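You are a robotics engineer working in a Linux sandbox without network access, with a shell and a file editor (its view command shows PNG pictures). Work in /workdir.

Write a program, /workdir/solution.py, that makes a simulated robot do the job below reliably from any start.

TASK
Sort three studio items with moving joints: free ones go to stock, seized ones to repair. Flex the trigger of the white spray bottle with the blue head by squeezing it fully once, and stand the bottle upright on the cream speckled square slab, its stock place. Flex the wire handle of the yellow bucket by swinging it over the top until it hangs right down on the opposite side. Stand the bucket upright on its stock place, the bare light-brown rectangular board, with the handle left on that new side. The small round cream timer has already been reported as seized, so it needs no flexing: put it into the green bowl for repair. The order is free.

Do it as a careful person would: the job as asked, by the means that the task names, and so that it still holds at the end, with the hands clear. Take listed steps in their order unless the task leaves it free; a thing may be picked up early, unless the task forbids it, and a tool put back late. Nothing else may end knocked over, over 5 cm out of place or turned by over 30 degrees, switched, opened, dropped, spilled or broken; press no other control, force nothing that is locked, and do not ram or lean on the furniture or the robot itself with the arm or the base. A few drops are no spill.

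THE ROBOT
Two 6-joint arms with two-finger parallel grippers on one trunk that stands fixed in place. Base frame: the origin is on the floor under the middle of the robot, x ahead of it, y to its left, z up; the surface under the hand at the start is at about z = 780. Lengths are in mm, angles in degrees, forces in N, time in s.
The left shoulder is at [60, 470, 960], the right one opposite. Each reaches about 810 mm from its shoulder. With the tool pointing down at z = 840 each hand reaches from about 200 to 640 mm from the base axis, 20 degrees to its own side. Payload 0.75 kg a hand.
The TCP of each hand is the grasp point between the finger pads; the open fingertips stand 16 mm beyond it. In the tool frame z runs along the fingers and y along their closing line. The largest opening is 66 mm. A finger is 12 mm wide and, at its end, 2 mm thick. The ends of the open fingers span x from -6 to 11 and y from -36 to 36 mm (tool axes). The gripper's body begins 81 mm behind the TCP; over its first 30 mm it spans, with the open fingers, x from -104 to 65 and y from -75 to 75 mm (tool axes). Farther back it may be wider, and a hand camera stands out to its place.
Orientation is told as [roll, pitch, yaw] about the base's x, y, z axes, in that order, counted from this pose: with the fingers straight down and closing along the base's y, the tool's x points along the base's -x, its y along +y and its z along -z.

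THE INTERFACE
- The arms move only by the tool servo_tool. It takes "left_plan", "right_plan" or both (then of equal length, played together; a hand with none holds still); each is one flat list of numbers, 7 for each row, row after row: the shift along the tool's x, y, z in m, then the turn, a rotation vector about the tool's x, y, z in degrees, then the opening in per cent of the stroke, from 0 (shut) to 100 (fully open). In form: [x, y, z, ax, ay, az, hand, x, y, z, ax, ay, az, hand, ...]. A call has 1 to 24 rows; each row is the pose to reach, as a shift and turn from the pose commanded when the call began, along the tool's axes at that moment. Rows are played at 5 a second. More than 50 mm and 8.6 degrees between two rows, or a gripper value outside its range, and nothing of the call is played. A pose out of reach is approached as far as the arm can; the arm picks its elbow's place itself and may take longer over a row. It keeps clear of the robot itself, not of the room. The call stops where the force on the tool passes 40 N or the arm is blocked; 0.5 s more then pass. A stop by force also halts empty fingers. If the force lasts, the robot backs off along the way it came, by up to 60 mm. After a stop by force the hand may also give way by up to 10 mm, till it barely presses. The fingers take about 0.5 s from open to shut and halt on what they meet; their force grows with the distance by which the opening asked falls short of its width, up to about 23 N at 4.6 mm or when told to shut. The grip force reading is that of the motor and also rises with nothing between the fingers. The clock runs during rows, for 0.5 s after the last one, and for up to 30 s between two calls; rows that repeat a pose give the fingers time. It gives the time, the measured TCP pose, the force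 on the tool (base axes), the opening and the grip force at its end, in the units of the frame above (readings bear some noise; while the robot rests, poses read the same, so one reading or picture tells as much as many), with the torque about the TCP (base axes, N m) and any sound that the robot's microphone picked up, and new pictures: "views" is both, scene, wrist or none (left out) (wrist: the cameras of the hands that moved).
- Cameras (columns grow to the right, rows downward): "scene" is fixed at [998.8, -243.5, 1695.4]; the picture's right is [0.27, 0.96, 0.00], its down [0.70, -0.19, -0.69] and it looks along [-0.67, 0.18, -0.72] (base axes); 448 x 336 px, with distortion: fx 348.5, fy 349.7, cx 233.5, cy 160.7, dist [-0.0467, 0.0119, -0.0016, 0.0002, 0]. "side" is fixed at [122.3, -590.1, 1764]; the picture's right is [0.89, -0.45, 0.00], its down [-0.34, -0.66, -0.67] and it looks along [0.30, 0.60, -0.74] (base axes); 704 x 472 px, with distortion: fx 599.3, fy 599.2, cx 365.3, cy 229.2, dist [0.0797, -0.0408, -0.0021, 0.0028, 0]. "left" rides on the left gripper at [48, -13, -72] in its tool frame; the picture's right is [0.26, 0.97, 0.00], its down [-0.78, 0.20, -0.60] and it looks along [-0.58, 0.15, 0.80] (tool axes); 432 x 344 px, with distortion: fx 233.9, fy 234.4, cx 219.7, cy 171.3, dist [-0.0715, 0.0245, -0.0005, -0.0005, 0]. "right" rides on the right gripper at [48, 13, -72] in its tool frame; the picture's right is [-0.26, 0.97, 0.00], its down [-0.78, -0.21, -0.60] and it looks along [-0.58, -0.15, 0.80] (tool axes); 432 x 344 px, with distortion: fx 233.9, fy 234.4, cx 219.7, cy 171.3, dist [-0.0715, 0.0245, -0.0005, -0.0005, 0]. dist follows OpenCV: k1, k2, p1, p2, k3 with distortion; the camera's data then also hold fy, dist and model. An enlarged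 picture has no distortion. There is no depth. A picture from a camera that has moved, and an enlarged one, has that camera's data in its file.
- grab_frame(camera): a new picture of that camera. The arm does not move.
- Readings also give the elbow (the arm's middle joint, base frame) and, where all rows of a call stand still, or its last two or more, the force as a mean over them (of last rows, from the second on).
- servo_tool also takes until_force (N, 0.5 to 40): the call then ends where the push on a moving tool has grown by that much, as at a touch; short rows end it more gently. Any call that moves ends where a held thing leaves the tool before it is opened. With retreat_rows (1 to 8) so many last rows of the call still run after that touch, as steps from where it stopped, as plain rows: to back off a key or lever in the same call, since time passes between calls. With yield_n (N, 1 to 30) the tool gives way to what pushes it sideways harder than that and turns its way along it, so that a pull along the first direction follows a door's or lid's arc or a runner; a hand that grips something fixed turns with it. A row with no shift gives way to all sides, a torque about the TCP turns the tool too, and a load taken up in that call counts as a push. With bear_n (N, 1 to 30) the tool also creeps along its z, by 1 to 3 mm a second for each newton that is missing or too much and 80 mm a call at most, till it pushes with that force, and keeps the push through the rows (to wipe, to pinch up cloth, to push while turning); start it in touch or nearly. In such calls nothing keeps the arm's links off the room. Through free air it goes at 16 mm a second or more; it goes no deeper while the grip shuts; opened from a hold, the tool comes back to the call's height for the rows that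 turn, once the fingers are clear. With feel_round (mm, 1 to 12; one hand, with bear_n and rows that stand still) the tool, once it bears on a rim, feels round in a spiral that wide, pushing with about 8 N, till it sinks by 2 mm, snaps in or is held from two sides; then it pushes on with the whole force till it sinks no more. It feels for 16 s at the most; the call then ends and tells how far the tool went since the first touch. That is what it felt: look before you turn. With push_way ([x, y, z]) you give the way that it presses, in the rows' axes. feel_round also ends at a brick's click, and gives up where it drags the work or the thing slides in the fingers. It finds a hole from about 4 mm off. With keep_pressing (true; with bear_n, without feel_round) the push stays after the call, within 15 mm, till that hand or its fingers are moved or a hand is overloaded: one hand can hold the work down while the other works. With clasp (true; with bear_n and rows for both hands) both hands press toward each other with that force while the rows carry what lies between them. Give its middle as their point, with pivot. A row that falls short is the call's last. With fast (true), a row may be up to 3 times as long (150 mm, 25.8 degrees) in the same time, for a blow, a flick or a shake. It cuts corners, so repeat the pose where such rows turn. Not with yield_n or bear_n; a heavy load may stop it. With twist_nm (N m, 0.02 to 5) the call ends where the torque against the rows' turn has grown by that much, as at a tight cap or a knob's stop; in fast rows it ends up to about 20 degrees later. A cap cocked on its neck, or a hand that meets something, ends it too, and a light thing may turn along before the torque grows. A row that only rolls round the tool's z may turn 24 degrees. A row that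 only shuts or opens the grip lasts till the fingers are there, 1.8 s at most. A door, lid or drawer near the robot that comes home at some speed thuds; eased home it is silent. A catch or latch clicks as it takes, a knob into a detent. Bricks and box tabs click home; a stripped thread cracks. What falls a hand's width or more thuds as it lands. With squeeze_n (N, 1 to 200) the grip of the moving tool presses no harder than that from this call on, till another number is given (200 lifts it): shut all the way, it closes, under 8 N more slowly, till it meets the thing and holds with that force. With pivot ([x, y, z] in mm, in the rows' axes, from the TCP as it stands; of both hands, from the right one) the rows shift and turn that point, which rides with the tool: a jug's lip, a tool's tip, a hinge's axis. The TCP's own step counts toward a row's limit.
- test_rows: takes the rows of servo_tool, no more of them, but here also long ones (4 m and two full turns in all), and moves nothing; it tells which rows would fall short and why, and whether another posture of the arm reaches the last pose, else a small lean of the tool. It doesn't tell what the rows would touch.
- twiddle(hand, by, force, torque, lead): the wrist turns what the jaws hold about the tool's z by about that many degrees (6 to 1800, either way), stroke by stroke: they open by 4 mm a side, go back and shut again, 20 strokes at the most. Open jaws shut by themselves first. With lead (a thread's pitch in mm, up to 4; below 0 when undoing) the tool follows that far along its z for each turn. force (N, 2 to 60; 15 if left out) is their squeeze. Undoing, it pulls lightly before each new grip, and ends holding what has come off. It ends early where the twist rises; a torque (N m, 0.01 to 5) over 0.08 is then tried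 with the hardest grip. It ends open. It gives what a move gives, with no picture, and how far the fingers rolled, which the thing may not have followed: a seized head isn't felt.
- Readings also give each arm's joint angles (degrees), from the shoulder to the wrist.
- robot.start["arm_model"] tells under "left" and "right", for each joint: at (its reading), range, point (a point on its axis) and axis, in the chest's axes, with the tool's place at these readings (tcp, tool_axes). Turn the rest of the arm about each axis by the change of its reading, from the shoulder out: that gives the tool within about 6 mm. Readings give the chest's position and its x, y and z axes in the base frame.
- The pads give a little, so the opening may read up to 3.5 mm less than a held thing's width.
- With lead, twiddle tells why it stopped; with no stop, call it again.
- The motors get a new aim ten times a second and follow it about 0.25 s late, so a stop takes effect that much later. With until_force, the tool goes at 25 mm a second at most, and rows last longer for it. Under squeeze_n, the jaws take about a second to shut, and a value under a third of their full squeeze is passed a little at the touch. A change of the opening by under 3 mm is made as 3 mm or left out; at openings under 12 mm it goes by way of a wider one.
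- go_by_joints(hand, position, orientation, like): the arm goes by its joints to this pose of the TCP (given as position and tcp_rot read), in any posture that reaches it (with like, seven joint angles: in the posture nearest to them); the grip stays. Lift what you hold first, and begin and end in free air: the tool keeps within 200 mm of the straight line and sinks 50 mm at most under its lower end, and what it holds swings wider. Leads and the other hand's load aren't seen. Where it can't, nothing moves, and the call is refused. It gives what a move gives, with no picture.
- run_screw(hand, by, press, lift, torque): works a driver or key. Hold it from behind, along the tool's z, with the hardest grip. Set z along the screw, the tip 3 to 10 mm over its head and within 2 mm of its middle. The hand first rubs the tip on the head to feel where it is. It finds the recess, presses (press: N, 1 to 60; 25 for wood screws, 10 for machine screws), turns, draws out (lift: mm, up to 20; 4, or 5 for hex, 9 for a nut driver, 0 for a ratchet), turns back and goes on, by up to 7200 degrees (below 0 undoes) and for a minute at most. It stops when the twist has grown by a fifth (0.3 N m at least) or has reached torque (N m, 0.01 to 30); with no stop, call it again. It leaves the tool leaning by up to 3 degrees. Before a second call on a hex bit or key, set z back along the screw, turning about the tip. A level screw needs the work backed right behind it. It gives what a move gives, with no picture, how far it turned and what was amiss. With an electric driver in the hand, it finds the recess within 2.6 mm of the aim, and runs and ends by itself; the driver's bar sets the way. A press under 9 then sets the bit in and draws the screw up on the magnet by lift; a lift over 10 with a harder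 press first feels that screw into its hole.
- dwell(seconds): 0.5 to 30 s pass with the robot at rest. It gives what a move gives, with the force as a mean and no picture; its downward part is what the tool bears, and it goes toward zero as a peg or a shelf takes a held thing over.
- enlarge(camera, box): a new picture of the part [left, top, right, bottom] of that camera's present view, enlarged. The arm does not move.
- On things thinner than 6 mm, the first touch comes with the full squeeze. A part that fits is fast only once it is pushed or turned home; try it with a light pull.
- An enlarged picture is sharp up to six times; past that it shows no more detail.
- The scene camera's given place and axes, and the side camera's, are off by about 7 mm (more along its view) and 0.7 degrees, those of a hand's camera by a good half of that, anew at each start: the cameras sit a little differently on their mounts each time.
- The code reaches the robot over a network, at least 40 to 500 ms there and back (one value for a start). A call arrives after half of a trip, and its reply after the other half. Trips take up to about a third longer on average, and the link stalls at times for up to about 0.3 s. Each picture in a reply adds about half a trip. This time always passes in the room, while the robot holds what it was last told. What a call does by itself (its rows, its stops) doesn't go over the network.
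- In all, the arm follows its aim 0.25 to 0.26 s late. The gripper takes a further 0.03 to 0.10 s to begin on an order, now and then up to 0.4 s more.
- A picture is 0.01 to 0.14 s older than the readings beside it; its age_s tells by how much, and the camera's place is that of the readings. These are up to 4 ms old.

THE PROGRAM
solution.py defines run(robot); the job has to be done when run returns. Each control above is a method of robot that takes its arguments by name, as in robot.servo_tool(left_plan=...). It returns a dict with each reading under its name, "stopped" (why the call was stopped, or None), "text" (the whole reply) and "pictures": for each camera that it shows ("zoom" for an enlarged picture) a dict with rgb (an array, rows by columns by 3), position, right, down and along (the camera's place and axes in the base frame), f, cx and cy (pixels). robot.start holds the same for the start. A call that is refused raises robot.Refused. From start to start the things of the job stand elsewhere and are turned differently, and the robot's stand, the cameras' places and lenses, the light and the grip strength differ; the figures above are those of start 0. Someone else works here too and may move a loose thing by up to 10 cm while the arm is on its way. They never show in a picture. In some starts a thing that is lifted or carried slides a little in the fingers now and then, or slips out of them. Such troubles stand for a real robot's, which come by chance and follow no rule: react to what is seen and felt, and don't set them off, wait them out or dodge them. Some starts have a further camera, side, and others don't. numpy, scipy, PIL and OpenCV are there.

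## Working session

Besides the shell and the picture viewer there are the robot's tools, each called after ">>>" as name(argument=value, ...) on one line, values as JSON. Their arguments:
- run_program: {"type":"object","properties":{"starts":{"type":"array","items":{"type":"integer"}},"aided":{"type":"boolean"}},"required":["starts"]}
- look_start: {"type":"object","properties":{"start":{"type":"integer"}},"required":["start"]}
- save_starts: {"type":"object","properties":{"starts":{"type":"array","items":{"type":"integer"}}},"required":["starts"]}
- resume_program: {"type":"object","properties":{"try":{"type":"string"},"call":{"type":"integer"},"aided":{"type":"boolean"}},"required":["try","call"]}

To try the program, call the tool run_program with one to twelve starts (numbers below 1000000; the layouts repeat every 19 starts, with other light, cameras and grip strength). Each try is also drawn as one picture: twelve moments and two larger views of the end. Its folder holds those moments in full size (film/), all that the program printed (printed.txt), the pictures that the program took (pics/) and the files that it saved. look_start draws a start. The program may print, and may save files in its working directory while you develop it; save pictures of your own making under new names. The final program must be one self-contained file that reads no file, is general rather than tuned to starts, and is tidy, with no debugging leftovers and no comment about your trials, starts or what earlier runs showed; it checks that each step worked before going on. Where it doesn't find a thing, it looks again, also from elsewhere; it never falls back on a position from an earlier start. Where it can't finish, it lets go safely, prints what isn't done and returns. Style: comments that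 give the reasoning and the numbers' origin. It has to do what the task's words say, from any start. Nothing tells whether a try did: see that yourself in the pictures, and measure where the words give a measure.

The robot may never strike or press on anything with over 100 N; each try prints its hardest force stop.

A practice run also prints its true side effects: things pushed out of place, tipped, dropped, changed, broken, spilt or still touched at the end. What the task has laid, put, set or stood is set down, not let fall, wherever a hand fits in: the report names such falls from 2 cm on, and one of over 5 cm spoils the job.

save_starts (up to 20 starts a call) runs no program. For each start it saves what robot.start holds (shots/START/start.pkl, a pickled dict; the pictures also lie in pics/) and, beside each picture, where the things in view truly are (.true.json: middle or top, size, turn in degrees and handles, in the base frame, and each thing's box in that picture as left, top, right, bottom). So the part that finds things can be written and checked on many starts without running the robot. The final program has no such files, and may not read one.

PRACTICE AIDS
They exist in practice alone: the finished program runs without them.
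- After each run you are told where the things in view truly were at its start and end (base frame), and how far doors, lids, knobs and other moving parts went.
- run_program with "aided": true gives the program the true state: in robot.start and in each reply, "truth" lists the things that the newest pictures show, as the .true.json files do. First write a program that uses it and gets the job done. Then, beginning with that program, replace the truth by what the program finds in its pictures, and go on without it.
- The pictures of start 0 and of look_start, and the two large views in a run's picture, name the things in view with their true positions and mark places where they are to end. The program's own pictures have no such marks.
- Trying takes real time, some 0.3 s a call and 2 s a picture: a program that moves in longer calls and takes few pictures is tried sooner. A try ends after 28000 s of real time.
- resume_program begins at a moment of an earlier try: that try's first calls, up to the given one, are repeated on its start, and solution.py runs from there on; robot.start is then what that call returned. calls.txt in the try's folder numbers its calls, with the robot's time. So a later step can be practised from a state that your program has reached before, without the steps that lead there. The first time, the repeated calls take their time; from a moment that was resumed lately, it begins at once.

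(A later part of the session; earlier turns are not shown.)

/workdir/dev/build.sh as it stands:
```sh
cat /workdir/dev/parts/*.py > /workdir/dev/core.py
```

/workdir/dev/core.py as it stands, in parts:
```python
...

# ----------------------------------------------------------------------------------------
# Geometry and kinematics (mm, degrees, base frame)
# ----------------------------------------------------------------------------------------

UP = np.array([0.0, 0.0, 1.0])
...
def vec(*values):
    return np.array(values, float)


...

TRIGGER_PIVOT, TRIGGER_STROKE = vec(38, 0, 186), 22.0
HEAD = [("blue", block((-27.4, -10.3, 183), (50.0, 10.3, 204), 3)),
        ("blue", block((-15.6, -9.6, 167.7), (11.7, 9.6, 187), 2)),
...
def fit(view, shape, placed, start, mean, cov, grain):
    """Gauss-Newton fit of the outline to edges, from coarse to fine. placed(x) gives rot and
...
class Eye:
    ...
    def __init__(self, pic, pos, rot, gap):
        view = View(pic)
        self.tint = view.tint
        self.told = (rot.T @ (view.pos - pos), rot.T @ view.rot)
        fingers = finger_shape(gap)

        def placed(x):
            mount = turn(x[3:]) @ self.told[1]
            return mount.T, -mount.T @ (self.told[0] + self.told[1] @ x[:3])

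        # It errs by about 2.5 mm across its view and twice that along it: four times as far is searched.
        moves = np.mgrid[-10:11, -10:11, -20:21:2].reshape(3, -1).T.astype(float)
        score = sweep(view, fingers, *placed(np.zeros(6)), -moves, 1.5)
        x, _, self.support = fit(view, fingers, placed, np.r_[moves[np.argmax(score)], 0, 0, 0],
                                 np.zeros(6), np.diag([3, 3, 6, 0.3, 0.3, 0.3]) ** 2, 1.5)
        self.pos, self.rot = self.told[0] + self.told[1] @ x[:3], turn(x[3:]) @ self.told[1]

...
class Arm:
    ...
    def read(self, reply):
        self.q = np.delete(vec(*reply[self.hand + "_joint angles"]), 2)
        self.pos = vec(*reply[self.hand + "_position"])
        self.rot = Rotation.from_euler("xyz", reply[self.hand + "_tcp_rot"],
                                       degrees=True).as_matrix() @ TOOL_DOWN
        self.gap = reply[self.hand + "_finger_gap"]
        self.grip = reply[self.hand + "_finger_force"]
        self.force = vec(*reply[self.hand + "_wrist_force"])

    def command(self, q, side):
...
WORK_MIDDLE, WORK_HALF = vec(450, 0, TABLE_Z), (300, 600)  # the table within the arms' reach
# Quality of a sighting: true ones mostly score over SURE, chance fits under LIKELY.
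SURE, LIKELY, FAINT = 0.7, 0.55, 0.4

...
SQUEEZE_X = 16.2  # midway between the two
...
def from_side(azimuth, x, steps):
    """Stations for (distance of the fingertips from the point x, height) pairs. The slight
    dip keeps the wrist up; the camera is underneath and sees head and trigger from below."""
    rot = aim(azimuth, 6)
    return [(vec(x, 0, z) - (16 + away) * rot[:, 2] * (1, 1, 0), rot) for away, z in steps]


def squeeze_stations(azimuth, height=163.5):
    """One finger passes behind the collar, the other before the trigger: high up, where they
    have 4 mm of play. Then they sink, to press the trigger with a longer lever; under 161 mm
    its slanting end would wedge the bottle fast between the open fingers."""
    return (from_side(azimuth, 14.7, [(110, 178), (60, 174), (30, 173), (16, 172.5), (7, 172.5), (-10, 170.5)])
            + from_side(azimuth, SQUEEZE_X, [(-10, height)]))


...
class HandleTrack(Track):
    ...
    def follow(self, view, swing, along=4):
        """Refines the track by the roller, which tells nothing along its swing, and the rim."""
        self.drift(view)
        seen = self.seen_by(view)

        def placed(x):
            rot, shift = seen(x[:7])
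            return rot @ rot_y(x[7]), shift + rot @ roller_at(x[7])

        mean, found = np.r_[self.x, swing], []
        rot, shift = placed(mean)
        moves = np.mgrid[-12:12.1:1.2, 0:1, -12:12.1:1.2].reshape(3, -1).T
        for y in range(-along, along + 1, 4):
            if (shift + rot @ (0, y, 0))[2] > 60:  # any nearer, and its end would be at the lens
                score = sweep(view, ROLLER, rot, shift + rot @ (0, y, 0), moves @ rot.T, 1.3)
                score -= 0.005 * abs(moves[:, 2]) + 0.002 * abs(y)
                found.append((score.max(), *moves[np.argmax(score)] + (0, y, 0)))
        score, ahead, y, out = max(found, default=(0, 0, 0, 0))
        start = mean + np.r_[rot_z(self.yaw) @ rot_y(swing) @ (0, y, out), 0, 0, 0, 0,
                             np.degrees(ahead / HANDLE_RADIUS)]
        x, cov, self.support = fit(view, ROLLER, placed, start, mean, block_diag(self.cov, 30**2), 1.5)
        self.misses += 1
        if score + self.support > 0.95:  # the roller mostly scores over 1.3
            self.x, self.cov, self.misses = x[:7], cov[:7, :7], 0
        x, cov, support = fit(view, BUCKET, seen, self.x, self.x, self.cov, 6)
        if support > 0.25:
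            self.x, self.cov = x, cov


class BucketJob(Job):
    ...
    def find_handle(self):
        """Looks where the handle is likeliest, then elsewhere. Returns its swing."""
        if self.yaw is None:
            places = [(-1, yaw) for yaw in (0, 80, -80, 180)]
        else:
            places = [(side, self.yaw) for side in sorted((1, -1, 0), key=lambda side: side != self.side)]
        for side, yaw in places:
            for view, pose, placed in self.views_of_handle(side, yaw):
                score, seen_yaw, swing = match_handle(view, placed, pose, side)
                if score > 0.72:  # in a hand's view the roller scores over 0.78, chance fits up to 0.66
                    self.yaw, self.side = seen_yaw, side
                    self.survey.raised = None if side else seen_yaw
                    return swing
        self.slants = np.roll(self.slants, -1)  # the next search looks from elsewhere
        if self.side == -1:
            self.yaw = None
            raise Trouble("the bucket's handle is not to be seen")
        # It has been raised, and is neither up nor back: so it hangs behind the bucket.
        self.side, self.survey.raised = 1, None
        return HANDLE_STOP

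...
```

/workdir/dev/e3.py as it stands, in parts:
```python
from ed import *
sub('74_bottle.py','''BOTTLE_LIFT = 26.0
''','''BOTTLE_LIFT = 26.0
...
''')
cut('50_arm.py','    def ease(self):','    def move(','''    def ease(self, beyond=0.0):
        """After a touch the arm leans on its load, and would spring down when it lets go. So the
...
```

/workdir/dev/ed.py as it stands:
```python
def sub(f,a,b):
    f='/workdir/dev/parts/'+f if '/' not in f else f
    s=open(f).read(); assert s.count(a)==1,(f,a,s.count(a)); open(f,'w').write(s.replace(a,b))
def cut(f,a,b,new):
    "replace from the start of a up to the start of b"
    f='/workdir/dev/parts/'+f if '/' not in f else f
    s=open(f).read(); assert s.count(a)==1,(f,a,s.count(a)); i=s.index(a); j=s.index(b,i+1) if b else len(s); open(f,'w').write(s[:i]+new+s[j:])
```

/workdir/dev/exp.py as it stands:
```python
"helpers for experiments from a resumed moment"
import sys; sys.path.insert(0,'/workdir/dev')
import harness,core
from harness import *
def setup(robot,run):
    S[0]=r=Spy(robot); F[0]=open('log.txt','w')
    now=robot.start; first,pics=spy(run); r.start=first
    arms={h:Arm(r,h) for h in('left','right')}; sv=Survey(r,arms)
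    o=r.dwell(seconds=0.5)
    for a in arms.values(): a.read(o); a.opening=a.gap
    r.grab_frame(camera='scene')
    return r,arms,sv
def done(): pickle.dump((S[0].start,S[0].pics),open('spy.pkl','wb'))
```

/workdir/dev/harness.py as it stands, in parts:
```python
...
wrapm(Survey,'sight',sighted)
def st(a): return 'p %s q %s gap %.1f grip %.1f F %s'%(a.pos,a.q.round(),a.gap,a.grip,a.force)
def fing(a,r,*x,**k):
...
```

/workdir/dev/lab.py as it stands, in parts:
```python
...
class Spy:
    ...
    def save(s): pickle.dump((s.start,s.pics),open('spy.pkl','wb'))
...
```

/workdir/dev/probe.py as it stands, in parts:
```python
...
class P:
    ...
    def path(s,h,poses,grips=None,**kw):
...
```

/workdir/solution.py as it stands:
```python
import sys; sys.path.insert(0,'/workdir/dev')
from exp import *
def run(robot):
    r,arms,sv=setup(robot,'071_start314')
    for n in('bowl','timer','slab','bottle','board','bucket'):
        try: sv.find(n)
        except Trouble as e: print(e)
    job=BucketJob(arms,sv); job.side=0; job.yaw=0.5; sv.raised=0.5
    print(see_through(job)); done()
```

```bash
cd /workdir/dev; cat > e1.py <<'E'
from ed import *
sub('20_shapes.py','TRIGGER_PIVOT, TRIGGER_STROKE = vec(38, 0, 186), 22.0\n','')
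sub('50_arm.py','''        self.force = vec(*reply[self.hand + "_wrist_force"])\n''','')
sub('40_track.py','''        x, _, self.support = fit(view, fingers, placed, np.r_[moves[np.argmax(score)], 0, 0, 0],
                                 np.zeros(6), np.diag([3, 3, 6, 0.3, 0.3, 0.3]) ** 2, 1.5)
''','''        x = fit(view, fingers, placed, np.r_[moves[np.argmax(score)], 0, 0, 0],
                np.zeros(6), np.diag([3, 3, 6, 0.3, 0.3, 0.3]) ** 2, 1.5)[0]
''')
sub('90_run.py','''# ----------------------------------------------------------------------------------------
''','''# ----------------------------------------------------------------------------------------
# The whole task
# ----------------------------------------------------------------------------------------
''')
sub('74_bottle.py','''    return (from_side(azimuth, 14.7, [(110, 178), (60, 174), (30, 173), (16, 172.5), (7, 172.5), (-10, 170.5)])
            + from_side(azimuth, SQUEEZE_X, [(-10, height)]))
''','''    entry = [(110, 178), (60, 174), (30, 173), (16, 172.5), (7, 172.5), (-10, 170.5)]
    return from_side(azimuth, 14.7, entry) + from_side(azimuth, SQUEEZE_X, [(-10, height)])
''')
sub('76_bucket.py','''                if score > 0.72:  # in a hand's view the roller scores over 0.78, chance fits up to 0.66
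''','''                if score > 0.72:  # a straight edge behind it can pass for two thirds of its outline
''')
sub('76_bucket.py','''        if score + self.support > 0.95:  # the roller mostly scores over 1.3
''','''        if score + self.support > 0.95:  # about half the outline, by colour and by edges
''')
sub('60_survey.py','''# Quality of a sighting: true ones mostly score over SURE, chance fits under LIKELY.
''','''# Quality of a sighting: roughly the share of its outline that fits. Clutter can match half.
''')
sub('/workdir/dev/harness.py',"""'p %s q %s gap %.1f grip %.1f F %s'%(a.pos,a.q.round(),a.gap,a.grip,a.force)""","""'p %s q %s gap %.1f grip %.1f'%(a.pos,a.q.round(),a.gap,a.grip)""")
E
PYTHONPATH=. python3 e1.py; sh build.sh; grep -n "#\|\"\"\"" core.py | grep -i -n "start\|trial\|run\b\|runs\|earlier\|tried\|fitted\|measured\|mostly" ; python3 -c "import core"; cp core.py ../solution.py; grep -n "open(\|import\|pickle" ../solution.py
```

```text
7:25:# From robot.start["arm_model"]: link lengths, the upper arm's built-in slant and the ranges
15:110:# Shapes of the things, measured by fitting outlines to enlarged pictures. Each has its
35:257:        """The brighter half of what lies in the work area, the robot left out, is mostly bare
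38:268:        measured colours, with room for shade and gloss."""
42:299:        # Wall and table are as pale as the roller, so any edge counts that runs the right way,
65:489:    so it is measured once against the fingertips."""
74:572:        # A picture tells distance worst, so the best match of each 25 mm of distance is fitted.
84:634:    """Joint angles for a run of poses, all with the wrist the same way round, or None if
94:712:        """Runs through the joint angles in `path`. Returns why it was stopped, or None."""
106:782:        of the start's raised shoulder and elbow, where the hand passes over everything."""
122:863:        for _ in range(2):  # the second round starts nearer, and so finds the finer edges
131:931:            # The start's posture, turned inward and with the camera tipped farther down.
200:1386:SLANTS = (-15, -35, -55, 15, 35, 50)  # at the start; those below 0 give the camera its best view
221:1493:    # The bucket's turn is told so that its handle started on side -1 and is to end on side 1.
10:import itertools
12:import cv2
13:import numpy as np
14:from scipy.linalg import block_diag
15:from scipy.spatial.transform import Rotation
```

```bash
cd /workdir/dev; cat > e1.py <<'E'
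from ed import *
sub('76_bucket.py','# at the start; those below 0','# before the swing; those below 0')
sub('50_arm.py',"of the start's raised shoulder and elbow","of the home posture's raised shoulder and elbow")
sub('60_survey.py',"# The start's posture, turned inward","# The home posture, turned inward")
E
PYTHONPATH=. python3 e1.py; sh build.sh; python3 -c "import core"; cp core.py ../solution.py; awk 'length>110' core.py; md5sum ../solution.py; cp core.py core_v1.py
```

```text
97684b33ae89e9245f71cfa981628096  ../solution.py
```

>>> run_program(starts=[2001,2002,2003,2004,2005,2006,2007,2008,2009,2010], aided=false)

```text
start 2001: the program ran to its end; ended at 384 s after 356 calls; force stops 1, the hardest at 40 N; side effects: none; picture: runs/073_start2001/film.png
truly, at the start (base frame, mm): kitchen timer middle [320.0, 220.0, 797.0], turned 49.0 degrees; scrap bowl middle [294.0, 367.0, 806.0], turned 178.0 degrees; reclaim bucket handle middle [297.0, -240.0, 1018.0], turned to 93.0 degrees (shut 93.0, open -93.0); trigger of the water sprayer middle [520.0, 103.0, 939.0], turned to -0.0 degrees (shut 0.0, open 22.0); water sprayer middle [521.0, 74.0, 882.0], turned -87.0 degrees; kiln shelf middle [490.0, 301.0, 785.0], turned 104.0 degrees; reclaim bucket middle [430.0, -240.0, 912.0], turned -90.0 degrees; spare board middle [350.0, 20.0, 783.0], turned -90.0 degrees; dial middle [320.0, 220.0, 828.0], turned to 0.0 degrees (shut 0.0, open 355.0); pat of clay middle [553.0, -496.0, 800.0], turned -2.0 degrees; pat of clay middle [553.0, -400.0, 800.0], turned -90.0 degrees
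truly, at the end (base frame, mm): kitchen timer middle [294.0, 367.0, 804.0], turned 71.0 degrees; scrap bowl middle [294.0, 367.0, 806.0], turned 178.0 degrees; reclaim bucket handle middle [458.0, -53.0, 1025.0], turned to -93.0 degrees (shut 93.0, open -93.0); trigger of the water sprayer middle [464.0, 332.0, 949.0], turned to -0.0 degrees (shut 0.0, open 22.0); water sprayer middle [466.0, 302.0, 892.0], turned -88.0 degrees; kiln shelf middle [490.0, 301.0, 785.0], turned 104.0 degrees; reclaim bucket middle [355.0, 31.0, 919.0], turned -129.0 degrees; spare board middle [350.0, 20.0, 783.0], turned -90.0 degrees; dial middle [294.0, 367.0, 835.0], turned to 0.0 degrees (shut 0.0, open 355.0); pat of clay middle [553.0, -496.0, 800.0], turned -2.0 degrees; pat of clay middle [553.0, -400.0, 800.0], turned -90.0 degrees
truly, parts that move: reclaim bucket handle turns from 93 (shut) to -93 (open) degrees: 93 at the start, -93 to 93 on the way, -93 at the end; trigger of the water sprayer turns from 0 (shut) to 22 (open) degrees: -0 at the start, -0 to 22 on the way, -0 at the end; dial turns from 0 (shut) to 355 (open) degrees: 0 at the start, 0 to 0 on the way, 0 at the end
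done: timer into the bowl
done: spray bottle flexed and on the slab
bucket handle swung over and bucket on the board: the right arm was stopped: stopped in row 7 (right hand): the force on the tool passed its limit at 40 N (the readings are from after the stop); the commanded pose is now the measured one; looking again
done: bucket handle swung over and bucket on the board

start 2002: the program ran to its end; ended at 335 s after 325 calls; force stops 0; side effects: none; picture: runs/073_start2002/film.png
truly, at the start (base frame, mm): kitchen timer middle [390.0, 110.0, 797.0], turned -169.0 degrees; scrap bowl middle [387.0, 283.0, 806.0], turned 55.0 degrees; reclaim bucket handle middle [397.0, -340.0, 1018.0], turned to 93.0 degrees (shut 93.0, open -93.0); trigger of the water sprayer middle [624.0, -41.0, 939.0], turned to -0.0 degrees (shut 0.0, open 22.0); water sprayer middle [624.0, -70.0, 882.0], turned -90.0 degrees; kiln shelf middle [605.0, 189.0, 785.0], turned 8.0 degrees; reclaim bucket middle [530.0, -340.0, 912.0], turned -90.0 degrees; spare board middle [450.0, -80.0, 783.0], turned -90.0 degrees
truly, at the end (base frame, mm): kitchen timer middle [388.0, 285.0, 804.0], turned -149.0 degrees; scrap bowl middle [387.0, 283.0, 806.0], turned 55.0 degrees; reclaim bucket handle middle [551.0, -158.0, 1025.0], turned to -93.0 degrees (shut 93.0, open -93.0); trigger of the water sprayer middle [589.0, 230.0, 949.0], turned to -0.0 degrees (shut 0.0, open 22.0); water sprayer middle [588.0, 200.0, 892.0], turned -92.0 degrees; kiln shelf middle [605.0, 189.0, 785.0], turned 8.0 degrees; reclaim bucket middle [445.0, -77.0, 919.0], turned -127.0 degrees; spare board middle [450.0, -80.0, 783.0], turned -90.0 degrees; dial middle [388.0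, 285.0, 835.0], turned to 0.0 degrees (shut 0.0, open 355.0)
truly, parts that move: reclaim bucket handle turns from 93 (shut) to -93 (open) degrees: 93 at the start, -93 to 93 on the way, -93 at the end; trigger of the water sprayer turns from 0 (shut) to 22 (open) degrees: -0 at the start, -0 to 22 on the way, -0 at the end; dial turns from 0 (shut) to 355 (open) degrees: 0 at the start, 0 to 0 on the way, 0 at the end
done: timer into the bowl
done: spray bottle flexed and on the slab
done: bucket handle swung over and bucket on the board

start 2003: the program ran to its end; ended at 384 s after 290 calls; force stops 0; side effects: none; picture: runs/073_start2003/film.png
truly, at the start (base frame, mm): kitchen timer middle [363.0, 283.0, 797.0], turned 42.0 degrees; scrap bowl middle [445.0, 443.0, 806.0], turned 1.0 degrees; reclaim bucket handle middle [347.0, -240.0, 1018.0], turned to 93.0 degrees (shut 93.0, open -93.0); trigger of the water sprayer middle [570.0, 92.0, 939.0], turned to -0.0 degrees (shut 0.0, open 22.0); water sprayer middle [570.0, 63.0, 882.0], turned -90.0 degrees; kiln shelf middle [510.0, 270.0, 785.0], turned -90.0 degrees; reclaim bucket middle [480.0, -240.0, 912.0], turned -90.0 degrees; spare board middle [400.0, 20.0, 783.0], turned -90.0 degrees; dial middle [363.0, 283.0, 828.0], turned to 0.0 degrees (shut 0.0, open 355.0)
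truly, at the end (base frame, mm): kitchen timer middle [445.0, 444.0, 804.0], turned 70.0 degrees; scrap bowl middle [445.0, 443.0, 806.0], turned 1.0 degrees; reclaim bucket handle middle [517.0, -47.0, 1025.0], turned to -93.0 degrees (shut 93.0, open -93.0); trigger of the water sprayer middle [487.0, 306.0, 949.0], turned to -0.0 degrees (shut 0.0, open 22.0); water sprayer middle [486.0, 277.0, 892.0], turned -93.0 degrees; kiln shelf middle [510.0, 270.0, 785.0], turned -90.0 degrees; reclaim bucket middle [401.0, 18.0, 919.0], turned -119.0 degrees; spare board middle [400.0, 20.0, 783.0], turned -90.0 degrees; dial middle [445.0, 444.0, 835.0], turned to 0.0 degrees (shut 0.0, open 355.0)
truly, parts that move: reclaim bucket handle turns from 93 (shut) to -93 (open) degrees: 93 at the start, -93 to 93 on the way, -93 at the end; trigger of the water sprayer turns from 0 (shut) to 22 (open) degrees: -0 at the start, -0 to 22 on the way, -0 at the end; dial turns from 0 (shut) to 355 (open) degrees: 0 at the start, 0 to 0 on the way, 0 at the end; left table drawer slides from 0 (shut) to 330 (open) mm: 0 at the start, 0 to 0 on the way, 0 at the end
done: timer into the bowl
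done: spray bottle flexed and on the slab
done: bucket handle swung over and bucket on the board

start 2004: the program ran to its end; ended at 445 s after 415 calls; force stops 0; side effects: none; picture: runs/073_start2004/film.png
truly, at the start (base frame, mm): kitchen timer middle [273.0, 227.0, 797.0], turned 109.0 degrees; scrap bowl middle [302.0, 491.0, 806.0], turned 40.0 degrees; reclaim bucket handle middle [297.0, -240.0, 1018.0], turned to 93.0 degrees (shut 93.0, open -93.0); trigger of the water sprayer middle [520.0, 92.0, 939.0], turned to -0.0 degrees (shut 0.0, open 22.0); water sprayer middle [520.0, 63.0, 882.0], turned -90.0 degrees; kiln shelf middle [494.0, 289.0, 785.0], turned 87.0 degrees; reclaim bucket middle [430.0, -240.0, 912.0], turned -90.0 degrees; spare board middle [350.0, 20.0, 783.0], turned -90.0 degrees; dial middle [273.0, 227.0, 828.0], turned to 0.0 degrees (shut 0.0, open 355.0); pat of clay middle [553.0, -496.0, 800.0], turned -2.0 degrees; pat of clay middle [553.0, -400.0, 800.0], turned -90.0 degrees
truly, at the end (base frame, mm): kitchen timer middle [303.0, 492.0, 804.0], turned 164.0 degrees; scrap bowl middle [302.0, 491.0, 806.0], turned 40.0 degrees; reclaim bucket handle middle [470.0, -11.0, 1025.0], turned to -93.0 degrees (shut 93.0, open -93.0); trigger of the water sprayer middle [473.0, 317.0, 949.0], turned to -0.0 degrees (shut 0.0, open 22.0); water sprayer middle [471.0, 287.0, 892.0], turned -94.0 degrees; kiln shelf middle [494.0, 289.0, 785.0], turned 87.0 degrees; reclaim bucket middle [341.0, 22.0, 919.0], turned -104.0 degrees; spare board middle [350.0, 20.0, 783.0], turned -90.0 degrees; dial middle [303.0, 492.0, 835.0], turned to 0.0 degrees (shut 0.0, open 355.0); pat of clay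 middle [553.0, -496.0, 800.0], turned -2.0 degrees; pat of clay middle [553.0, -400.0, 800.0], turned -90.0 degrees
truly, parts that move: reclaim bucket handle turns from 93 (shut) to -93 (open) degrees: 93 at the start, -93 to 93 on the way, -93 at the end; trigger of the water sprayer turns from 0 (shut) to 22 (open) degrees: -0 at the start, -0 to 22 on the way, -0 at the end; dial turns from 0 (shut) to 355 (open) degrees: 0 at the start, 0 to 0 on the way, 0 at the end; left table drawer slides from 0 (shut) to 330 (open) mm: 0 at the start, 0 to 0 on the way, 0 at the end; right table drawer slides from 0 (shut) to 330 (open) mm: 0 at the start, 0 to 0 on the way, 0 at the end
done: timer into the bowl
done: spray bottle flexed and on the slab
bucket handle swung over and bucket on the board: the fingers missed the rim; looking again
bucket handle swung over and bucket on the board: the fingers missed the rim; looking again
done: bucket handle swung over and bucket on the board

start 2005: the program ran to its end; ended at 415 s after 300 calls; force stops 0; side effects: none; picture: runs/073_start2005/film.png
truly, at the start (base frame, mm): kitchen timer middle [373.0, 285.0, 797.0], turned 162.0 degrees; scrap bowl middle [339.0, 500.0, 806.0], turned -101.0 degrees; reclaim bucket handle middle [297.0, -240.0, 1018.0], turned to 93.0 degrees (shut 93.0, open -93.0); trigger of the water sprayer middle [520.0, 92.0, 939.0], turned to -0.0 degrees (shut 0.0, open 22.0); water sprayer middle [520.0, 63.0, 882.0], turned -90.0 degrees; kiln shelf middle [527.0, 269.0, 785.0], turned 94.0 degrees; reclaim bucket middle [430.0, -240.0, 912.0], turned -90.0 degrees; spare board middle [350.0, 20.0, 783.0], turned -90.0 degrees; dial middle [373.0, 285.0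, 828.0], turned to 0.0 degrees (shut 0.0, open 355.0); pat of clay middle [553.0, -496.0, 800.0], turned -2.0 degrees; pat of clay middle [553.0, -400.0, 800.0], turned -90.0 degrees
truly, at the end (base frame, mm): kitchen timer middle [339.0, 500.0, 804.0], turned -159.0 degrees; scrap bowl middle [339.0, 500.0, 806.0], turned -101.0 degrees; reclaim bucket handle middle [471.0, -38.0, 1025.0], turned to -93.0 degrees (shut 93.0, open -93.0); trigger of the water sprayer middle [511.0, 299.0, 949.0], turned to -0.0 degrees (shut 0.0, open 22.0); water sprayer middle [506.0, 270.0, 892.0], turned -100.0 degrees; kiln shelf middle [527.0, 269.0, 785.0], turned 94.0 degrees; reclaim bucket middle [349.0, 14.0, 919.0], turned -113.0 degrees; spare board middle [350.0, 20.0, 783.0], turned -90.0 degrees; dial middle [339.0, 500.0, 835.0], turned to 0.0 degrees (shut 0.0, open 355.0); pat of clay middle [553.0, -496.0, 800.0], turned -2.0 degrees; pat of clay middle [553.0, -400.0, 800.0], turned -90.0 degrees
truly, parts that move: reclaim bucket handle turns from 93 (shut) to -93 (open) degrees: 93 at the start, -93 to 93 on the way, -93 at the end; trigger of the water sprayer turns from 0 (shut) to 22 (open) degrees: -0 at the start, -0 to 22 on the way, -0 at the end; dial turns from 0 (shut) to 355 (open) degrees: 0 at the start, 0 to 0 on the way, 0 at the end
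done: timer into the bowl
done: spray bottle flexed and on the slab
done: bucket handle swung over and bucket on the board

start 2006: the program ran to its end; ended at 321 s after 283 calls; force stops 0; side effects: none; picture: runs/073_start2006/film.png
truly, at the start (base frame, mm): kitchen timer middle [267.0, 285.0, 797.0], turned -44.0 degrees; scrap bowl middle [271.0, 427.0, 806.0], turned 3.0 degrees; reclaim bucket handle middle [297.0, -190.0, 1018.0], turned to 93.0 degrees (shut 93.0, open -93.0); trigger of the water sprayer middle [520.0, 142.0, 939.0], turned to -0.0 degrees (shut 0.0, open 22.0); water sprayer middle [520.0, 113.0, 882.0], turned -90.0 degrees; kiln shelf middle [479.0, 397.0, 785.0], turned 160.0 degrees; reclaim bucket middle [430.0, -190.0, 912.0], turned -90.0 degrees; spare board middle [350.0, 70.0, 783.0], turned -90.0 degrees; dial middle [267.0, 285.0, 828.0], turned to 0.0 degrees (shut 0.0, open 355.0); pat of clay middle [553.0, -446.0, 800.0], turned -2.0 degrees
truly, at the end (base frame, mm): kitchen timer middle [271.0, 430.0, 804.0], turned -13.0 degrees; scrap bowl middle [271.0, 427.0, 806.0], turned 3.0 degrees; reclaim bucket handle middle [443.0, -23.0, 1025.0], turned to -93.0 degrees (shut 93.0, open -93.0); trigger of the water sprayer middle [442.0, 421.0, 949.0], turned to -0.0 degrees (shut 0.0, open 22.0); water sprayer middle [451.0, 393.0, 892.0], turned -72.0 degrees; kiln shelf middle [479.0, 397.0, 785.0], turned 160.0 degrees; reclaim bucket middle [349.0, 70.0, 919.0], turned -135.0 degrees; spare board middle [350.0, 70.0, 783.0], turned -90.0 degrees; dial middle [271.0, 430.0, 835.0], turned to 0.0 degrees (shut 0.0, open 355.0); pat of clay middle [553.0, -446.0, 800.0], turned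 -2.0 degrees
truly, parts that move: reclaim bucket handle turns from 93 (shut) to -93 (open) degrees: 93 at the start, -93 to 93 on the way, -93 at the end; trigger of the water sprayer turns from 0 (shut) to 22 (open) degrees: -0 at the start, -0 to 22 on the way, -0 at the end; dial turns from 0 (shut) to 355 (open) degrees: 0 at the start, 0 to 0 on the way, 0 at the end
done: timer into the bowl
done: spray bottle flexed and on the slab
done: bucket handle swung over and bucket on the board

start 2007: the program ran to its end; ended at 407 s after 284 calls; force stops 0; side effects: none; picture: runs/073_start2007/film.png
truly, at the start (base frame, mm): kitchen timer middle [272.0, 221.0, 797.0], turned 138.0 degrees; scrap bowl middle [300.0, 360.0, 806.0], turned -90.0 degrees; reclaim bucket handle middle [297.0, -240.0, 1018.0], turned to 93.0 degrees (shut 93.0, open -93.0); trigger of the water sprayer middle [531.0, 71.0, 939.0], turned to -0.0 degrees (shut 0.0, open 22.0); water sprayer middle [528.0, 42.0, 882.0], turned -97.0 degrees; kiln shelf middle [499.0, 316.0, 785.0], turned 175.0 degrees; reclaim bucket middle [430.0, -240.0, 912.0], turned -90.0 degrees; spare board middle [350.0, 20.0, 783.0], turned -90.0 degrees; dial middle [272.0, 221.0, 828.0], turned to 0.0 degrees (shut 0.0, open 355.0); pat of clay middle [553.0, -496.0, 800.0], turned -2.0 degrees; pat of clay middle [553.0, -400.0, 800.0], turned -90.0 degrees
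truly, at the end (base frame, mm): kitchen timer middle [304.0, 360.0, 804.0], turned 168.0 degrees; scrap bowl middle [300.0, 360.0, 806.0], turned -90.0 degrees; reclaim bucket handle middle [476.0, -26.0, 1025.0], turned to -93.0 degrees (shut 93.0, open -93.0); trigger of the water sprayer middle [471.0, 347.0, 949.0], turned to -0.0 degrees (shut 0.0, open 22.0); water sprayer middle [475.0, 318.0, 892.0], turned -82.0 degrees; kiln shelf middle [499.0, 316.0, 785.0], turned 175.0 degrees; reclaim bucket middle [349.0, 13.0, 919.0], turned -107.0 degrees; spare board middle [350.0, 20.0, 783.0], turned -90.0 degrees; dial middle [304.0, 360.0, 835.0], turned to 0.0 degrees (shut 0.0, open 355.0); pat of clay middle [553.0, -496.0, 800.0], turned -2.0 degrees; pat of clay middle [553.0, -400.0, 800.0], turned -90.0 degrees
truly, parts that move: reclaim bucket handle turns from 93 (shut) to -93 (open) degrees: 93 at the start, -93 to 93 on the way, -93 at the end; trigger of the water sprayer turns from 0 (shut) to 22 (open) degrees: -0 at the start, -0 to 22 on the way, -0 at the end; dial turns from 0 (shut) to 355 (open) degrees: 0 at the start, 0 to 0 on the way, 0 at the end
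done: timer into the bowl
done: spray bottle flexed and on the slab
done: bucket handle swung over and bucket on the board

start 2008: the program ran to its end; ended at 282 s after 294 calls; force stops 0; side effects: none; picture: runs/073_start2008/film.png
truly, at the start (base frame, mm): kitchen timer middle [307.0, 208.0, 797.0], turned 171.0 degrees; scrap bowl middle [287.0, 426.0, 806.0], turned 15.0 degrees; reclaim bucket handle middle [297.0, -240.0, 1018.0], turned to 93.0 degrees (shut 93.0, open -93.0); trigger of the water sprayer middle [520.0, 92.0, 939.0], turned to -0.0 degrees (shut 0.0, open 22.0); water sprayer middle [520.0, 63.0, 882.0], turned -90.0 degrees; kiln shelf middle [534.0, 284.0, 785.0], turned -174.0 degrees; reclaim bucket middle [430.0, -240.0, 912.0], turned -90.0 degrees; spare board middle [350.0, 20.0, 783.0], turned -90.0 degrees; dial middle [307.0, 208.0, 828.0], turned to 0.0 degrees (shut 0.0, open 355.0); pat of clay middle [553.0, -496.0, 800.0], turned -2.0 degrees; pat of clay middle [553.0, -400.0, 800.0], turned -90.0 degrees
truly, at the end (base frame, mm): kitchen timer middle [287.0, 425.0, 804.0], turned -154.0 degrees; scrap bowl middle [288.0, 426.0, 806.0], turned 15.0 degrees; reclaim bucket handle middle [461.0, -51.0, 1025.0], turned to -93.0 degrees (shut 93.0, open -93.0); trigger of the water sprayer middle [513.0, 308.0, 949.0], turned to -0.0 degrees (shut 0.0, open 22.0); water sprayer middle [512.0, 279.0, 892.0], turned -92.0 degrees; kiln shelf middle [534.0, 284.0, 785.0], turned -174.0 degrees; reclaim bucket middle [347.0, 17.0, 919.0], turned -121.0 degrees; spare board middle [350.0, 20.0, 783.0], turned -90.0 degrees; dial middle [287.0, 425.0, 835.0], turned to 0.0 degrees (shut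 0.0, open 355.0); pat of clay middle [553.0, -496.0, 800.0], turned -2.0 degrees; pat of clay middle [553.0, -400.0, 800.0], turned -90.0 degrees
truly, parts that move: reclaim bucket handle turns from 93 (shut) to -93 (open) degrees: 93 at the start, -93 to 93 on the way, -93 at the end; trigger of the water sprayer turns from 0 (shut) to 22 (open) degrees: -0 at the start, -0 to 22 on the way, -0 at the end; dial turns from 0 (shut) to 355 (open) degrees: 0 at the start, 0 to 0 on the way, 0 at the end
done: timer into the bowl
done: spray bottle flexed and on the slab
done: bucket handle swung over and bucket on the board

start 2009: the program ran to its end; ended at 287 s after 313 calls; force stops 0; side effects: none; picture: runs/073_start2009/film.png
truly, at the start (base frame, mm): kitchen timer middle [300.0, 164.0, 797.0], turned -68.0 degrees; scrap bowl middle [350.0, 310.0, 806.0], turned -90.0 degrees; reclaim bucket handle middle [347.0, -290.0, 1018.0], turned to 93.0 degrees (shut 93.0, open -93.0); trigger of the water sprayer middle [570.0, 42.0, 939.0], turned to -0.0 degrees (shut 0.0, open 22.0); water sprayer middle [570.0, 13.0, 882.0], turned -90.0 degrees; kiln shelf middle [554.0, 264.0, 785.0], turned 83.0 degrees; reclaim bucket middle [480.0, -290.0, 912.0], turned -90.0 degrees; spare board middle [400.0, -30.0, 783.0], turned -90.0 degrees
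truly, at the end (base frame, mm): kitchen timer middle [352.0, 309.0, 804.0], turned -42.0 degrees; scrap bowl middle [350.0, 310.0, 806.0], turned -90.0 degrees; reclaim bucket handle middle [506.0, -112.0, 1025.0], turned to -93.0 degrees (shut 93.0, open -93.0); trigger of the water sprayer middle [529.0, 294.0, 949.0], turned to -0.0 degrees (shut 0.0, open 22.0); water sprayer middle [528.0, 264.0, 892.0], turned -92.0 degrees; kiln shelf middle [554.0, 264.0, 785.0], turned 83.0 degrees; reclaim bucket middle [399.0, -33.0, 919.0], turned -126.0 degrees; spare board middle [400.0, -30.0, 783.0], turned -90.0 degrees; dial middle [352.0, 309.0, 835.0], turned to 0.0 degrees (shut 0.0, open 355.0)
truly, parts that move: reclaim bucket handle turns from 93 (shut) to -93 (open) degrees: 93 at the start, -93 to 93 on the way, -93 at the end; trigger of the water sprayer turns from 0 (shut) to 22 (open) degrees: -0 at the start, -0 to 22 on the way, -0 at the end; dial turns from 0 (shut) to 355 (open) degrees: 0 at the start, 0 to 0 on the way, 0 at the end
done: timer into the bowl
done: spray bottle flexed and on the slab
done: bucket handle swung over and bucket on the board

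start 2010: the program ran to its end; ended at 347 s after 274 calls; force stops 0; side effects: none; picture: runs/073_start2010/film.png
truly, at the start (base frame, mm): kitchen timer middle [298.0, 233.0, 797.0], turned -168.0 degrees; scrap bowl middle [326.0, 359.0, 806.0], turned -179.0 degrees; reclaim bucket handle middle [347.0, -240.0, 1018.0], turned to 93.0 degrees (shut 93.0, open -93.0); trigger of the water sprayer middle [570.0, 92.0, 939.0], turned to -0.0 degrees (shut 0.0, open 22.0); water sprayer middle [570.0, 63.0, 882.0], turned -90.0 degrees; kiln shelf middle [545.0, 307.0, 785.0], turned 91.0 degrees; reclaim bucket middle [480.0, -240.0, 912.0], turned -90.0 degrees; spare board middle [400.0, 20.0, 783.0], turned -90.0 degrees; dial middle [298.0, 233.0, 828.0], turned to 0.0 degrees (shut 0.0, open 355.0)
truly, at the end (base frame, mm): kitchen timer middle [328.0, 357.0, 804.0], turned -146.0 degrees; scrap bowl middle [325.0, 359.0, 806.0], turned -179.0 degrees; reclaim bucket handle middle [503.0, -57.0, 1025.0], turned to -93.0 degrees (shut 93.0, open -93.0); trigger of the water sprayer middle [524.0, 334.0, 949.0], turned to -0.0 degrees (shut 0.0, open 22.0); water sprayer middle [523.0, 305.0, 892.0], turned -92.0 degrees; kiln shelf middle [545.0, 307.0, 785.0], turned 92.0 degrees; reclaim bucket middle [389.0, 10.0, 919.0], turned -120.0 degrees; spare board middle [400.0, 20.0, 783.0], turned -90.0 degrees; dial middle [328.0, 357.0, 835.0], turned to 0.0 degrees (shut 0.0, open 355.0)
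truly, parts that move: reclaim bucket handle turns from 93 (shut) to -93 (open) degrees: 93 at the start, -93 to 93 on the way, -93 at the end; trigger of the water sprayer turns from 0 (shut) to 22 (open) degrees: -0 at the start, -0 to 22 on the way, -0 at the end; dial turns from 0 (shut) to 355 (open) degrees: 0 at the start, 0 to 0 on the way, 0 at the end; right table drawer slides from 0 (shut) to 330 (open) mm: 0 at the start, 0 to 0 on the way, 0 at the end
done: timer into the bowl
done: spray bottle flexed and on the slab
done: bucket handle swung over and bucket on the board
```

View /workdir/runs/073_start2004/film.png

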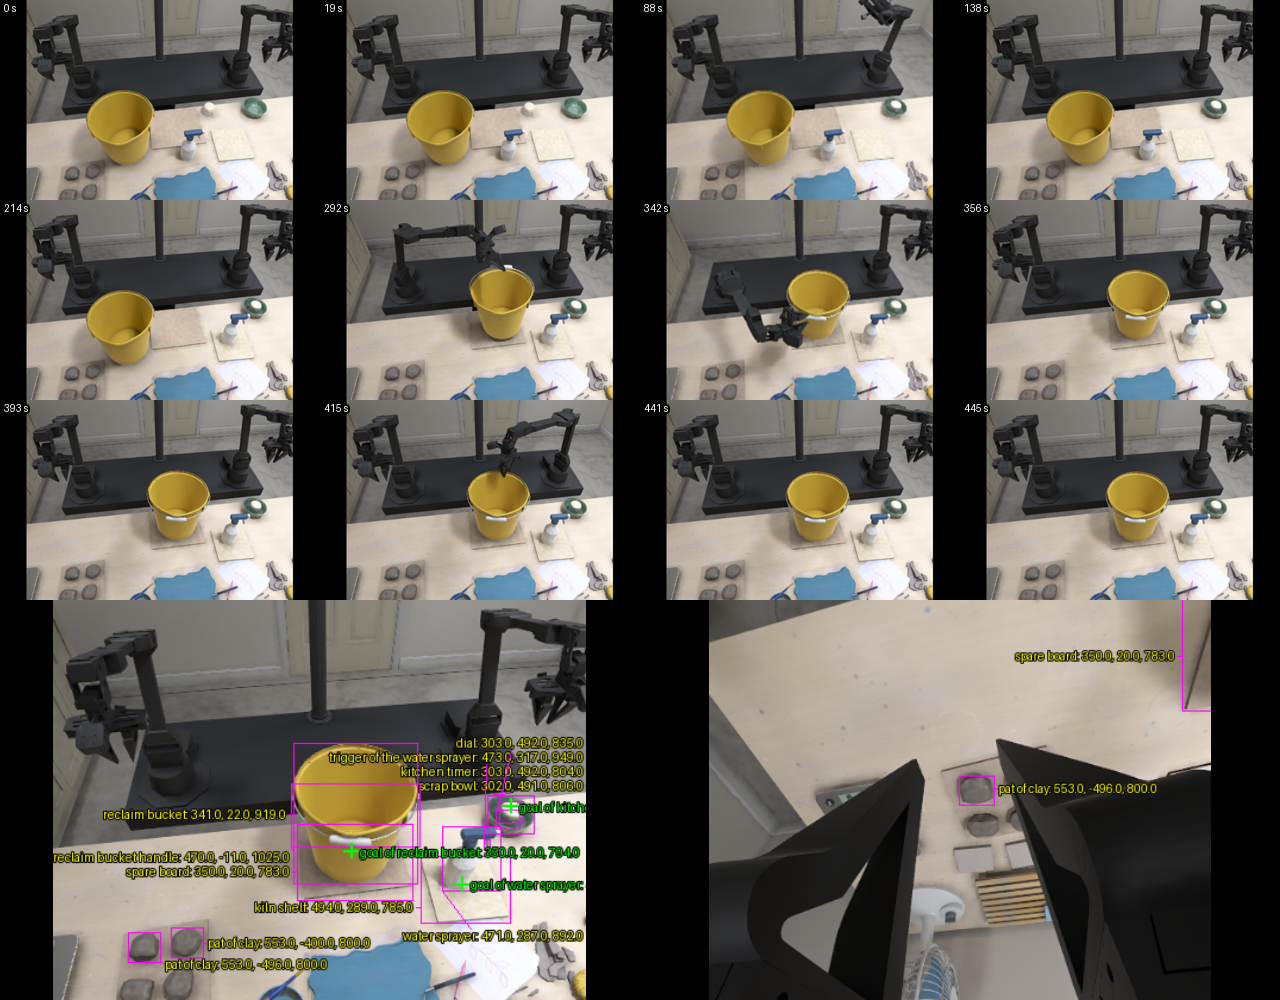

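```bash
cd /workdir/runs; ls 073_start2001 073_start2001/film; awk 'NR>=150' 073_start2001/calls.txt | awk '{printf "%s:%s:%s ",$1,$2,substr($4,1,2)}' | fold -w 200; echo; echo; awk 'NR>=150' 073_start2004/calls.txt | awk '{printf "%s:%s:%s ",$1,$2,substr($4,1,2)}' | fold -w 200 | head -12
```

```text
073_start2001:
calls.txt
film
film.png
pics
printed.txt
solution.py

073_start2001/film:
00_0s.png
01_10s.png
02_28s.png
03_66s.png
04_100s.png
05_143s.png
06_182s.png
07_231s.png
08_300s.png
09_374s.png
10_381s.png
11_384s.png
150:188.5:en 151:188.8:gr 152:189.9:en 153:190.3:en 154:190.7:en 155:191.3:gr 156:192.2:en 157:192.6:gr 158:193.6:en 159:194.0:gr 160:194.9:en 161:195.3:gr 162:195.6:en 163:195.9:gr 164:196.2:en 165:1
96.5:gr 166:196.8:en 167:202.2:se 168:202.4:gr 169:203.8:se 170:204.0:gr 171:206.3:se 172:206.5:gr 173:208.2:se 174:208.4:gr 175:209.6:se 176:209.8:gr 177:210.2:gr 178:210.5:en 179:212.1:se 180:212.3:
gr 181:214.5:se 182:214.7:gr 183:216.7:se 184:216.9:gr 185:218.7:se 186:218.9:gr 187:220.6:se 188:220.7:gr 189:222.8:se 190:224.0:se 191:224.2:gr 192:225.7:se 193:225.8:gr 194:227.4:se 195:227.6:gr 19
6:229.3:se 197:229.4:gr 198:231.1:se 199:231.2:gr 200:232.9:se 201:233.1:gr 202:234.5:se 203:234.7:gr 204:236.1:se 205:236.2:gr 206:237.7:se 207:237.8:gr 208:243.6:se 209:249.1:se 210:251.0:se 211:252
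.9:se 212:255.2:se 213:260.7:se 214:261.8:se 215:262.0:gr 216:262.2:en 217:262.6:gr 218:262.9:en 219:263.2:gr 220:263.5:en 221:268.3:se 222:268.5:gr 223:269.0:gr 224:269.3:en 225:269.6:gr 226:269.9:en
 227:272.5:se 228:272.7:gr 229:274.0:se 230:274.2:gr 231:276.6:se 232:276.8:gr 233:278.4:se 234:278.6:gr 235:280.1:se 236:280.3:gr 237:280.7:gr 238:280.9:en 239:282.6:se 240:282.7:gr 241:285.0:se 242:
285.1:gr 243:287.2:se 244:287.4:gr 245:289.2:se 246:289.4:gr 247:291.0:se 248:291.2:gr 249:293.2:se 250:294.5:se 251:294.7:gr 252:296.3:se 253:296.5:gr 254:298.1:se 255:298.3:gr 256:299.9:se 257:300.2
:gr 258:301.7:se 259:301.9:gr 260:303.3:se 261:303.5:gr 262:304.9:se 263:305.1:gr 264:306.5:se 265:306.7:gr 266:308.1:se 267:308.3:gr 268:309.6:se 269:309.7:gr 270:311.2:se 271:311.4:gr 272:311.7:gr 2
73:312.0:en 274:313.2:se 275:315.1:se 276:317.0:se 277:318.1:se 278:323.6:se 279:325.0:se 280:327.2:dw 281:327.4:gr 282:327.7:en 283:328.0:gr 284:328.4:en 285:328.7:en 286:329.0:en 287:329.3:gr 288:32
9.7:en 289:330.0:en 290:330.4:en 291:330.8:gr 292:331.0:en 293:332.9:se 294:335.0:dw 295:335.2:gr 296:335.5:en 297:335.8:gr 298:336.2:en 299:336.5:en 300:336.8:en 301:337.1:gr 302:337.5:en 303:337.8:e
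n 304:338.1:en 305:338.4:gr 306:338.7:en 307:340.3:se 308:344.0:se 309:345.2:se 310:346.3:se 311:348.2:se 312:348.3:gr 313:350.4:se 314:350.6:gr 315:352.5:se 316:352.6:gr 317:354.5:se 318:354.7:gr 319
:356.3:se 320:356.5:gr 321:358.3:se 322:358.5:gr 323:360.5:se 324:360.7:gr 325:362.5:se 326:362.7:gr 327:364.9:se 328:365.1:gr 329:367.1:se 330:367.2:gr 331:370.5:se 332:371.8:se 333:374.1:se 334:377.
2:se 335:377.3:gr 336:377.6:en 337:377.9:gr 338:378.3:en 339:378.6:en 340:378.9:en 341:379.2:gr 342:379.6:en 343:379.9:en 344:380.3:en 345:380.6:gr 346:380.9:en 347:381.2:gr 348:381.5:en 349:381.8:gr 
350:382.1:en 351:382.4:gr 352:382.7:en 353:383.0:gr 354:383.3:en 355:383.6:gr 356:383.9:en 

150:208.1:gr 151:209.0:en 152:209.6:gr 153:211.1:en 154:211.7:en 155:212.2:en 156:212.7:gr 157:213.1:en 158:213.6:gr 159:214.0:en 160:214.4:gr 161:214.9:en 162:215.3:en 163:215.8:en 164:221.3:se 165:2
21.6:gr 166:223.3:se 167:223.6:gr 168:224.2:gr 169:224.6:en 170:227.0:se 171:227.2:gr 172:229.0:se 173:230.2:se 174:230.5:gr 175:231.9:se 176:233.1:se 177:233.3:gr 178:233.8:gr 179:234.2:en 180:236.0:
se 181:237.2:se 182:237.4:gr 183:239.8:se 184:240.0:gr 185:242.2:se 186:242.5:gr 187:244.4:se 188:244.7:gr 189:246.4:se 190:246.7:gr 191:248.8:se 192:250.2:se 193:250.5:gr 194:252.2:se 195:252.5:gr 19
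6:254.2:se 197:254.5:gr 198:256.3:se 199:256.5:gr 200:258.3:se 201:258.6:gr 202:260.3:se 203:260.6:gr 204:262.3:se 205:262.6:gr 206:264.2:se 207:264.4:gr 208:266.2:se 209:266.4:gr 210:267.8:se 211:268
.1:gr 212:269.4:se 213:269.7:gr 214:270.1:gr 215:270.5:en 216:271.9:se 217:273.9:se 218:275.6:se 219:276.8:se 220:282.4:se 221:284.0:se 222:285.3:se 223:286.5:se 224:287.7:se 225:289.9:dw 226:290.2:gr
 227:290.6:en 228:291.1:gr 229:291.4:en 230:291.9:gr 231:292.4:en 232:292.8:en 233:293.2:en 234:293.6:gr 235:294.2:en 236:294.6:en 237:295.1:en 238:295.5:gr 239:295.9:en 240:296.4:gr 241:296.8:en 242:
298.3:se 243:299.5:se 244:301.8:dw 245:302.0:gr 246:302.5:en 247:302.9:gr 248:303.3:en 249:303.8:gr 250:304.2:en 251:304.7:en 252:305.1:en 253:305.6:gr 254:306.1:en 255:306.6:en 256:307.0:en 257:307.5
:gr 258:307.9:en 259:308.4:gr 260:308.8:en 261:310.3:se 262:313.7:se 263:314.9:se 264:316.1:se 265:318.1:se 266:318.3:gr 267:320.6:se 268:320.8:gr 269:322.8:se 270:323.1:gr 271:324.8:se 272:325.1:gr 2
73:326.9:se 274:327.1:gr 275:328.9:se 276:329.1:gr 277:331.1:se 278:331.4:gr 279:333.6:se 280:333.8:gr 281:335.8:se 282:336.0:gr 283:338.3:se 284:338.6:gr 285:342.0:se 286:343.6:se 287:347.8:se 288:34
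8.1:gr 289:348.5:en 290:348.9:gr 291:349.3:en 292:349.7:gr 293:350.2:en 294:350.6:en 295:351.1:en 296:351.5:gr 297:352.0:en 298:352.5:en 299:352.9:en 300:353.4:gr 301:353.8:en 302:354.2:en 303:354.6:e
n 304:355.1:gr 305:355.5:en 306:355.9:gr 307:356.4:en 308:356.8:gr 309:357.2:en 310:357.7:gr 311:358.1:en 312:358.5:gr 313:358.9:en 314:363.7:se 315:363.9:gr 316:366.0:se 317:366.2:gr 318:368.0:se 319
:368.3:gr 320:368.8:gr 321:369.2:en 322:369.6:gr 323:370.0:en 324:370.5:gr 325:370.9:en 326:371.3:gr 327:371.8:en 328:372.2:en 329:372.7:en 330:373.1:gr 331:373.6:en 332:374.1:en 333:374.5:en 334:377.
```

```bash
cd /workdir/runs; awk 'NR>=330' 073_start2004/calls.txt | awk '{printf "%s:%s:%s ",$1,$2,substr($4,1,2)}' | fold -w 200; echo; head -3 073_start2004/calls.txt; ls 073_start2004/pics | grep -v json | grep "left\|right" | tail -14 | tr '\n' ' '; echo; ls 073_start2001/pics | grep -v json | grep "left\|right" | sed -n '30,62p' | tr '\n' ' '
```

```text
330:373.1:gr 331:373.6:en 332:374.1:en 333:374.5:en 334:377.5:se 335:378.7:se 336:380.8:se 337:383.2:se 338:386.0:se 339:390.6:se 340:390.9:gr 341:391.3:en 342:391.7:gr 343:392.1:en 344:392.5:gr 345:3
93.0:en 346:393.5:en 347:393.9:en 348:394.3:gr 349:394.8:en 350:395.3:en 351:395.7:en 352:396.2:gr 353:396.6:en 354:397.0:en 355:397.5:gr 356:397.9:en 357:398.4:gr 358:398.8:en 359:399.2:gr 360:399.6:
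en 361:400.1:gr 362:400.5:en 363:400.9:gr 364:401.3:en 365:406.3:se 366:406.6:gr 367:408.6:se 368:408.9:gr 369:411.0:se 370:412.2:se 371:412.5:gr 372:412.9:gr 373:413.4:en 374:413.8:gr 375:414.2:en 37
6:414.7:gr 377:415.1:en 378:415.5:gr 379:416.0:en 380:416.4:en 381:416.8:en 382:417.3:gr 383:417.8:en 384:418.2:en 385:418.7:en 386:421.5:se 387:423.6:se 388:426.4:se 389:429.0:se 390:433.6:se 391:433
.9:gr 392:434.3:en 393:434.7:gr 394:435.1:en 395:435.6:gr 396:436.0:en 397:436.5:en 398:436.9:en 399:437.3:gr 400:437.9:en 401:438.3:en 402:438.8:en 403:439.2:gr 404:439.6:en 405:440.1:en 406:440.5:gr
 407:440.9:en 408:441.4:gr 409:441.8:en 410:442.2:gr 411:442.7:en 412:443.1:gr 413:443.5:en 414:444.0:gr 415:444.4:en 
1 0.4 s grab_frame
2 0.9 s enlarge
3 1.4 s grab_frame
297_right.png 300_right.png 302_right.png 304_right.png 306_right.png 308_right.png 310_right.png 312_right.png 344_left.png 346_left.png 348_left.png 396_left.png 398_left.png 401_left.png 
204_right.png 206_right.png 208_right.png 211_right.png 213_right.png 216_right.png 218_right.png 220_right.png 222_right.png 225_right.png 227_right.png 229_right.png 231_right.png 233_right.png 250_right.png 256_right.png 258_right.png 260_right.png 262_right.png 264_right.png 268_right.png 271_right.png 273_right.png 275_right.png 277_right.png 280_right.png 282_right.png 284_right.png 286_right.png 289_right.png 291_right.png 293_right.png 295_right.png 
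```

```bash
cd /workdir/dev; cat > x3.py <<'E'
import sys; sys.path.insert(0,'/workdir/dev')
import numpy as np
from PIL import Image
def run(robot):
    s=robot.start
    print({k:v for k,v in s.items() if k.split('_')[-1] in('position','gap','force','angles','stopped') or 'joint' in k})
    for c in('left','right','scene'):
        o=robot.grab_frame(camera=c); Image.fromarray(np.asarray(o['pictures'][c]['rgb'],np.uint8)).save(c+'.png')
        for t in o['truth']:
            if 'bucket' in t['name'] and c=='scene': print(t['name'],t['centre'],t.get('yaw'),t.get('tilt'),t.get('now'))
E
cp x3.py ../solution.py
```

```text
(no output)
```

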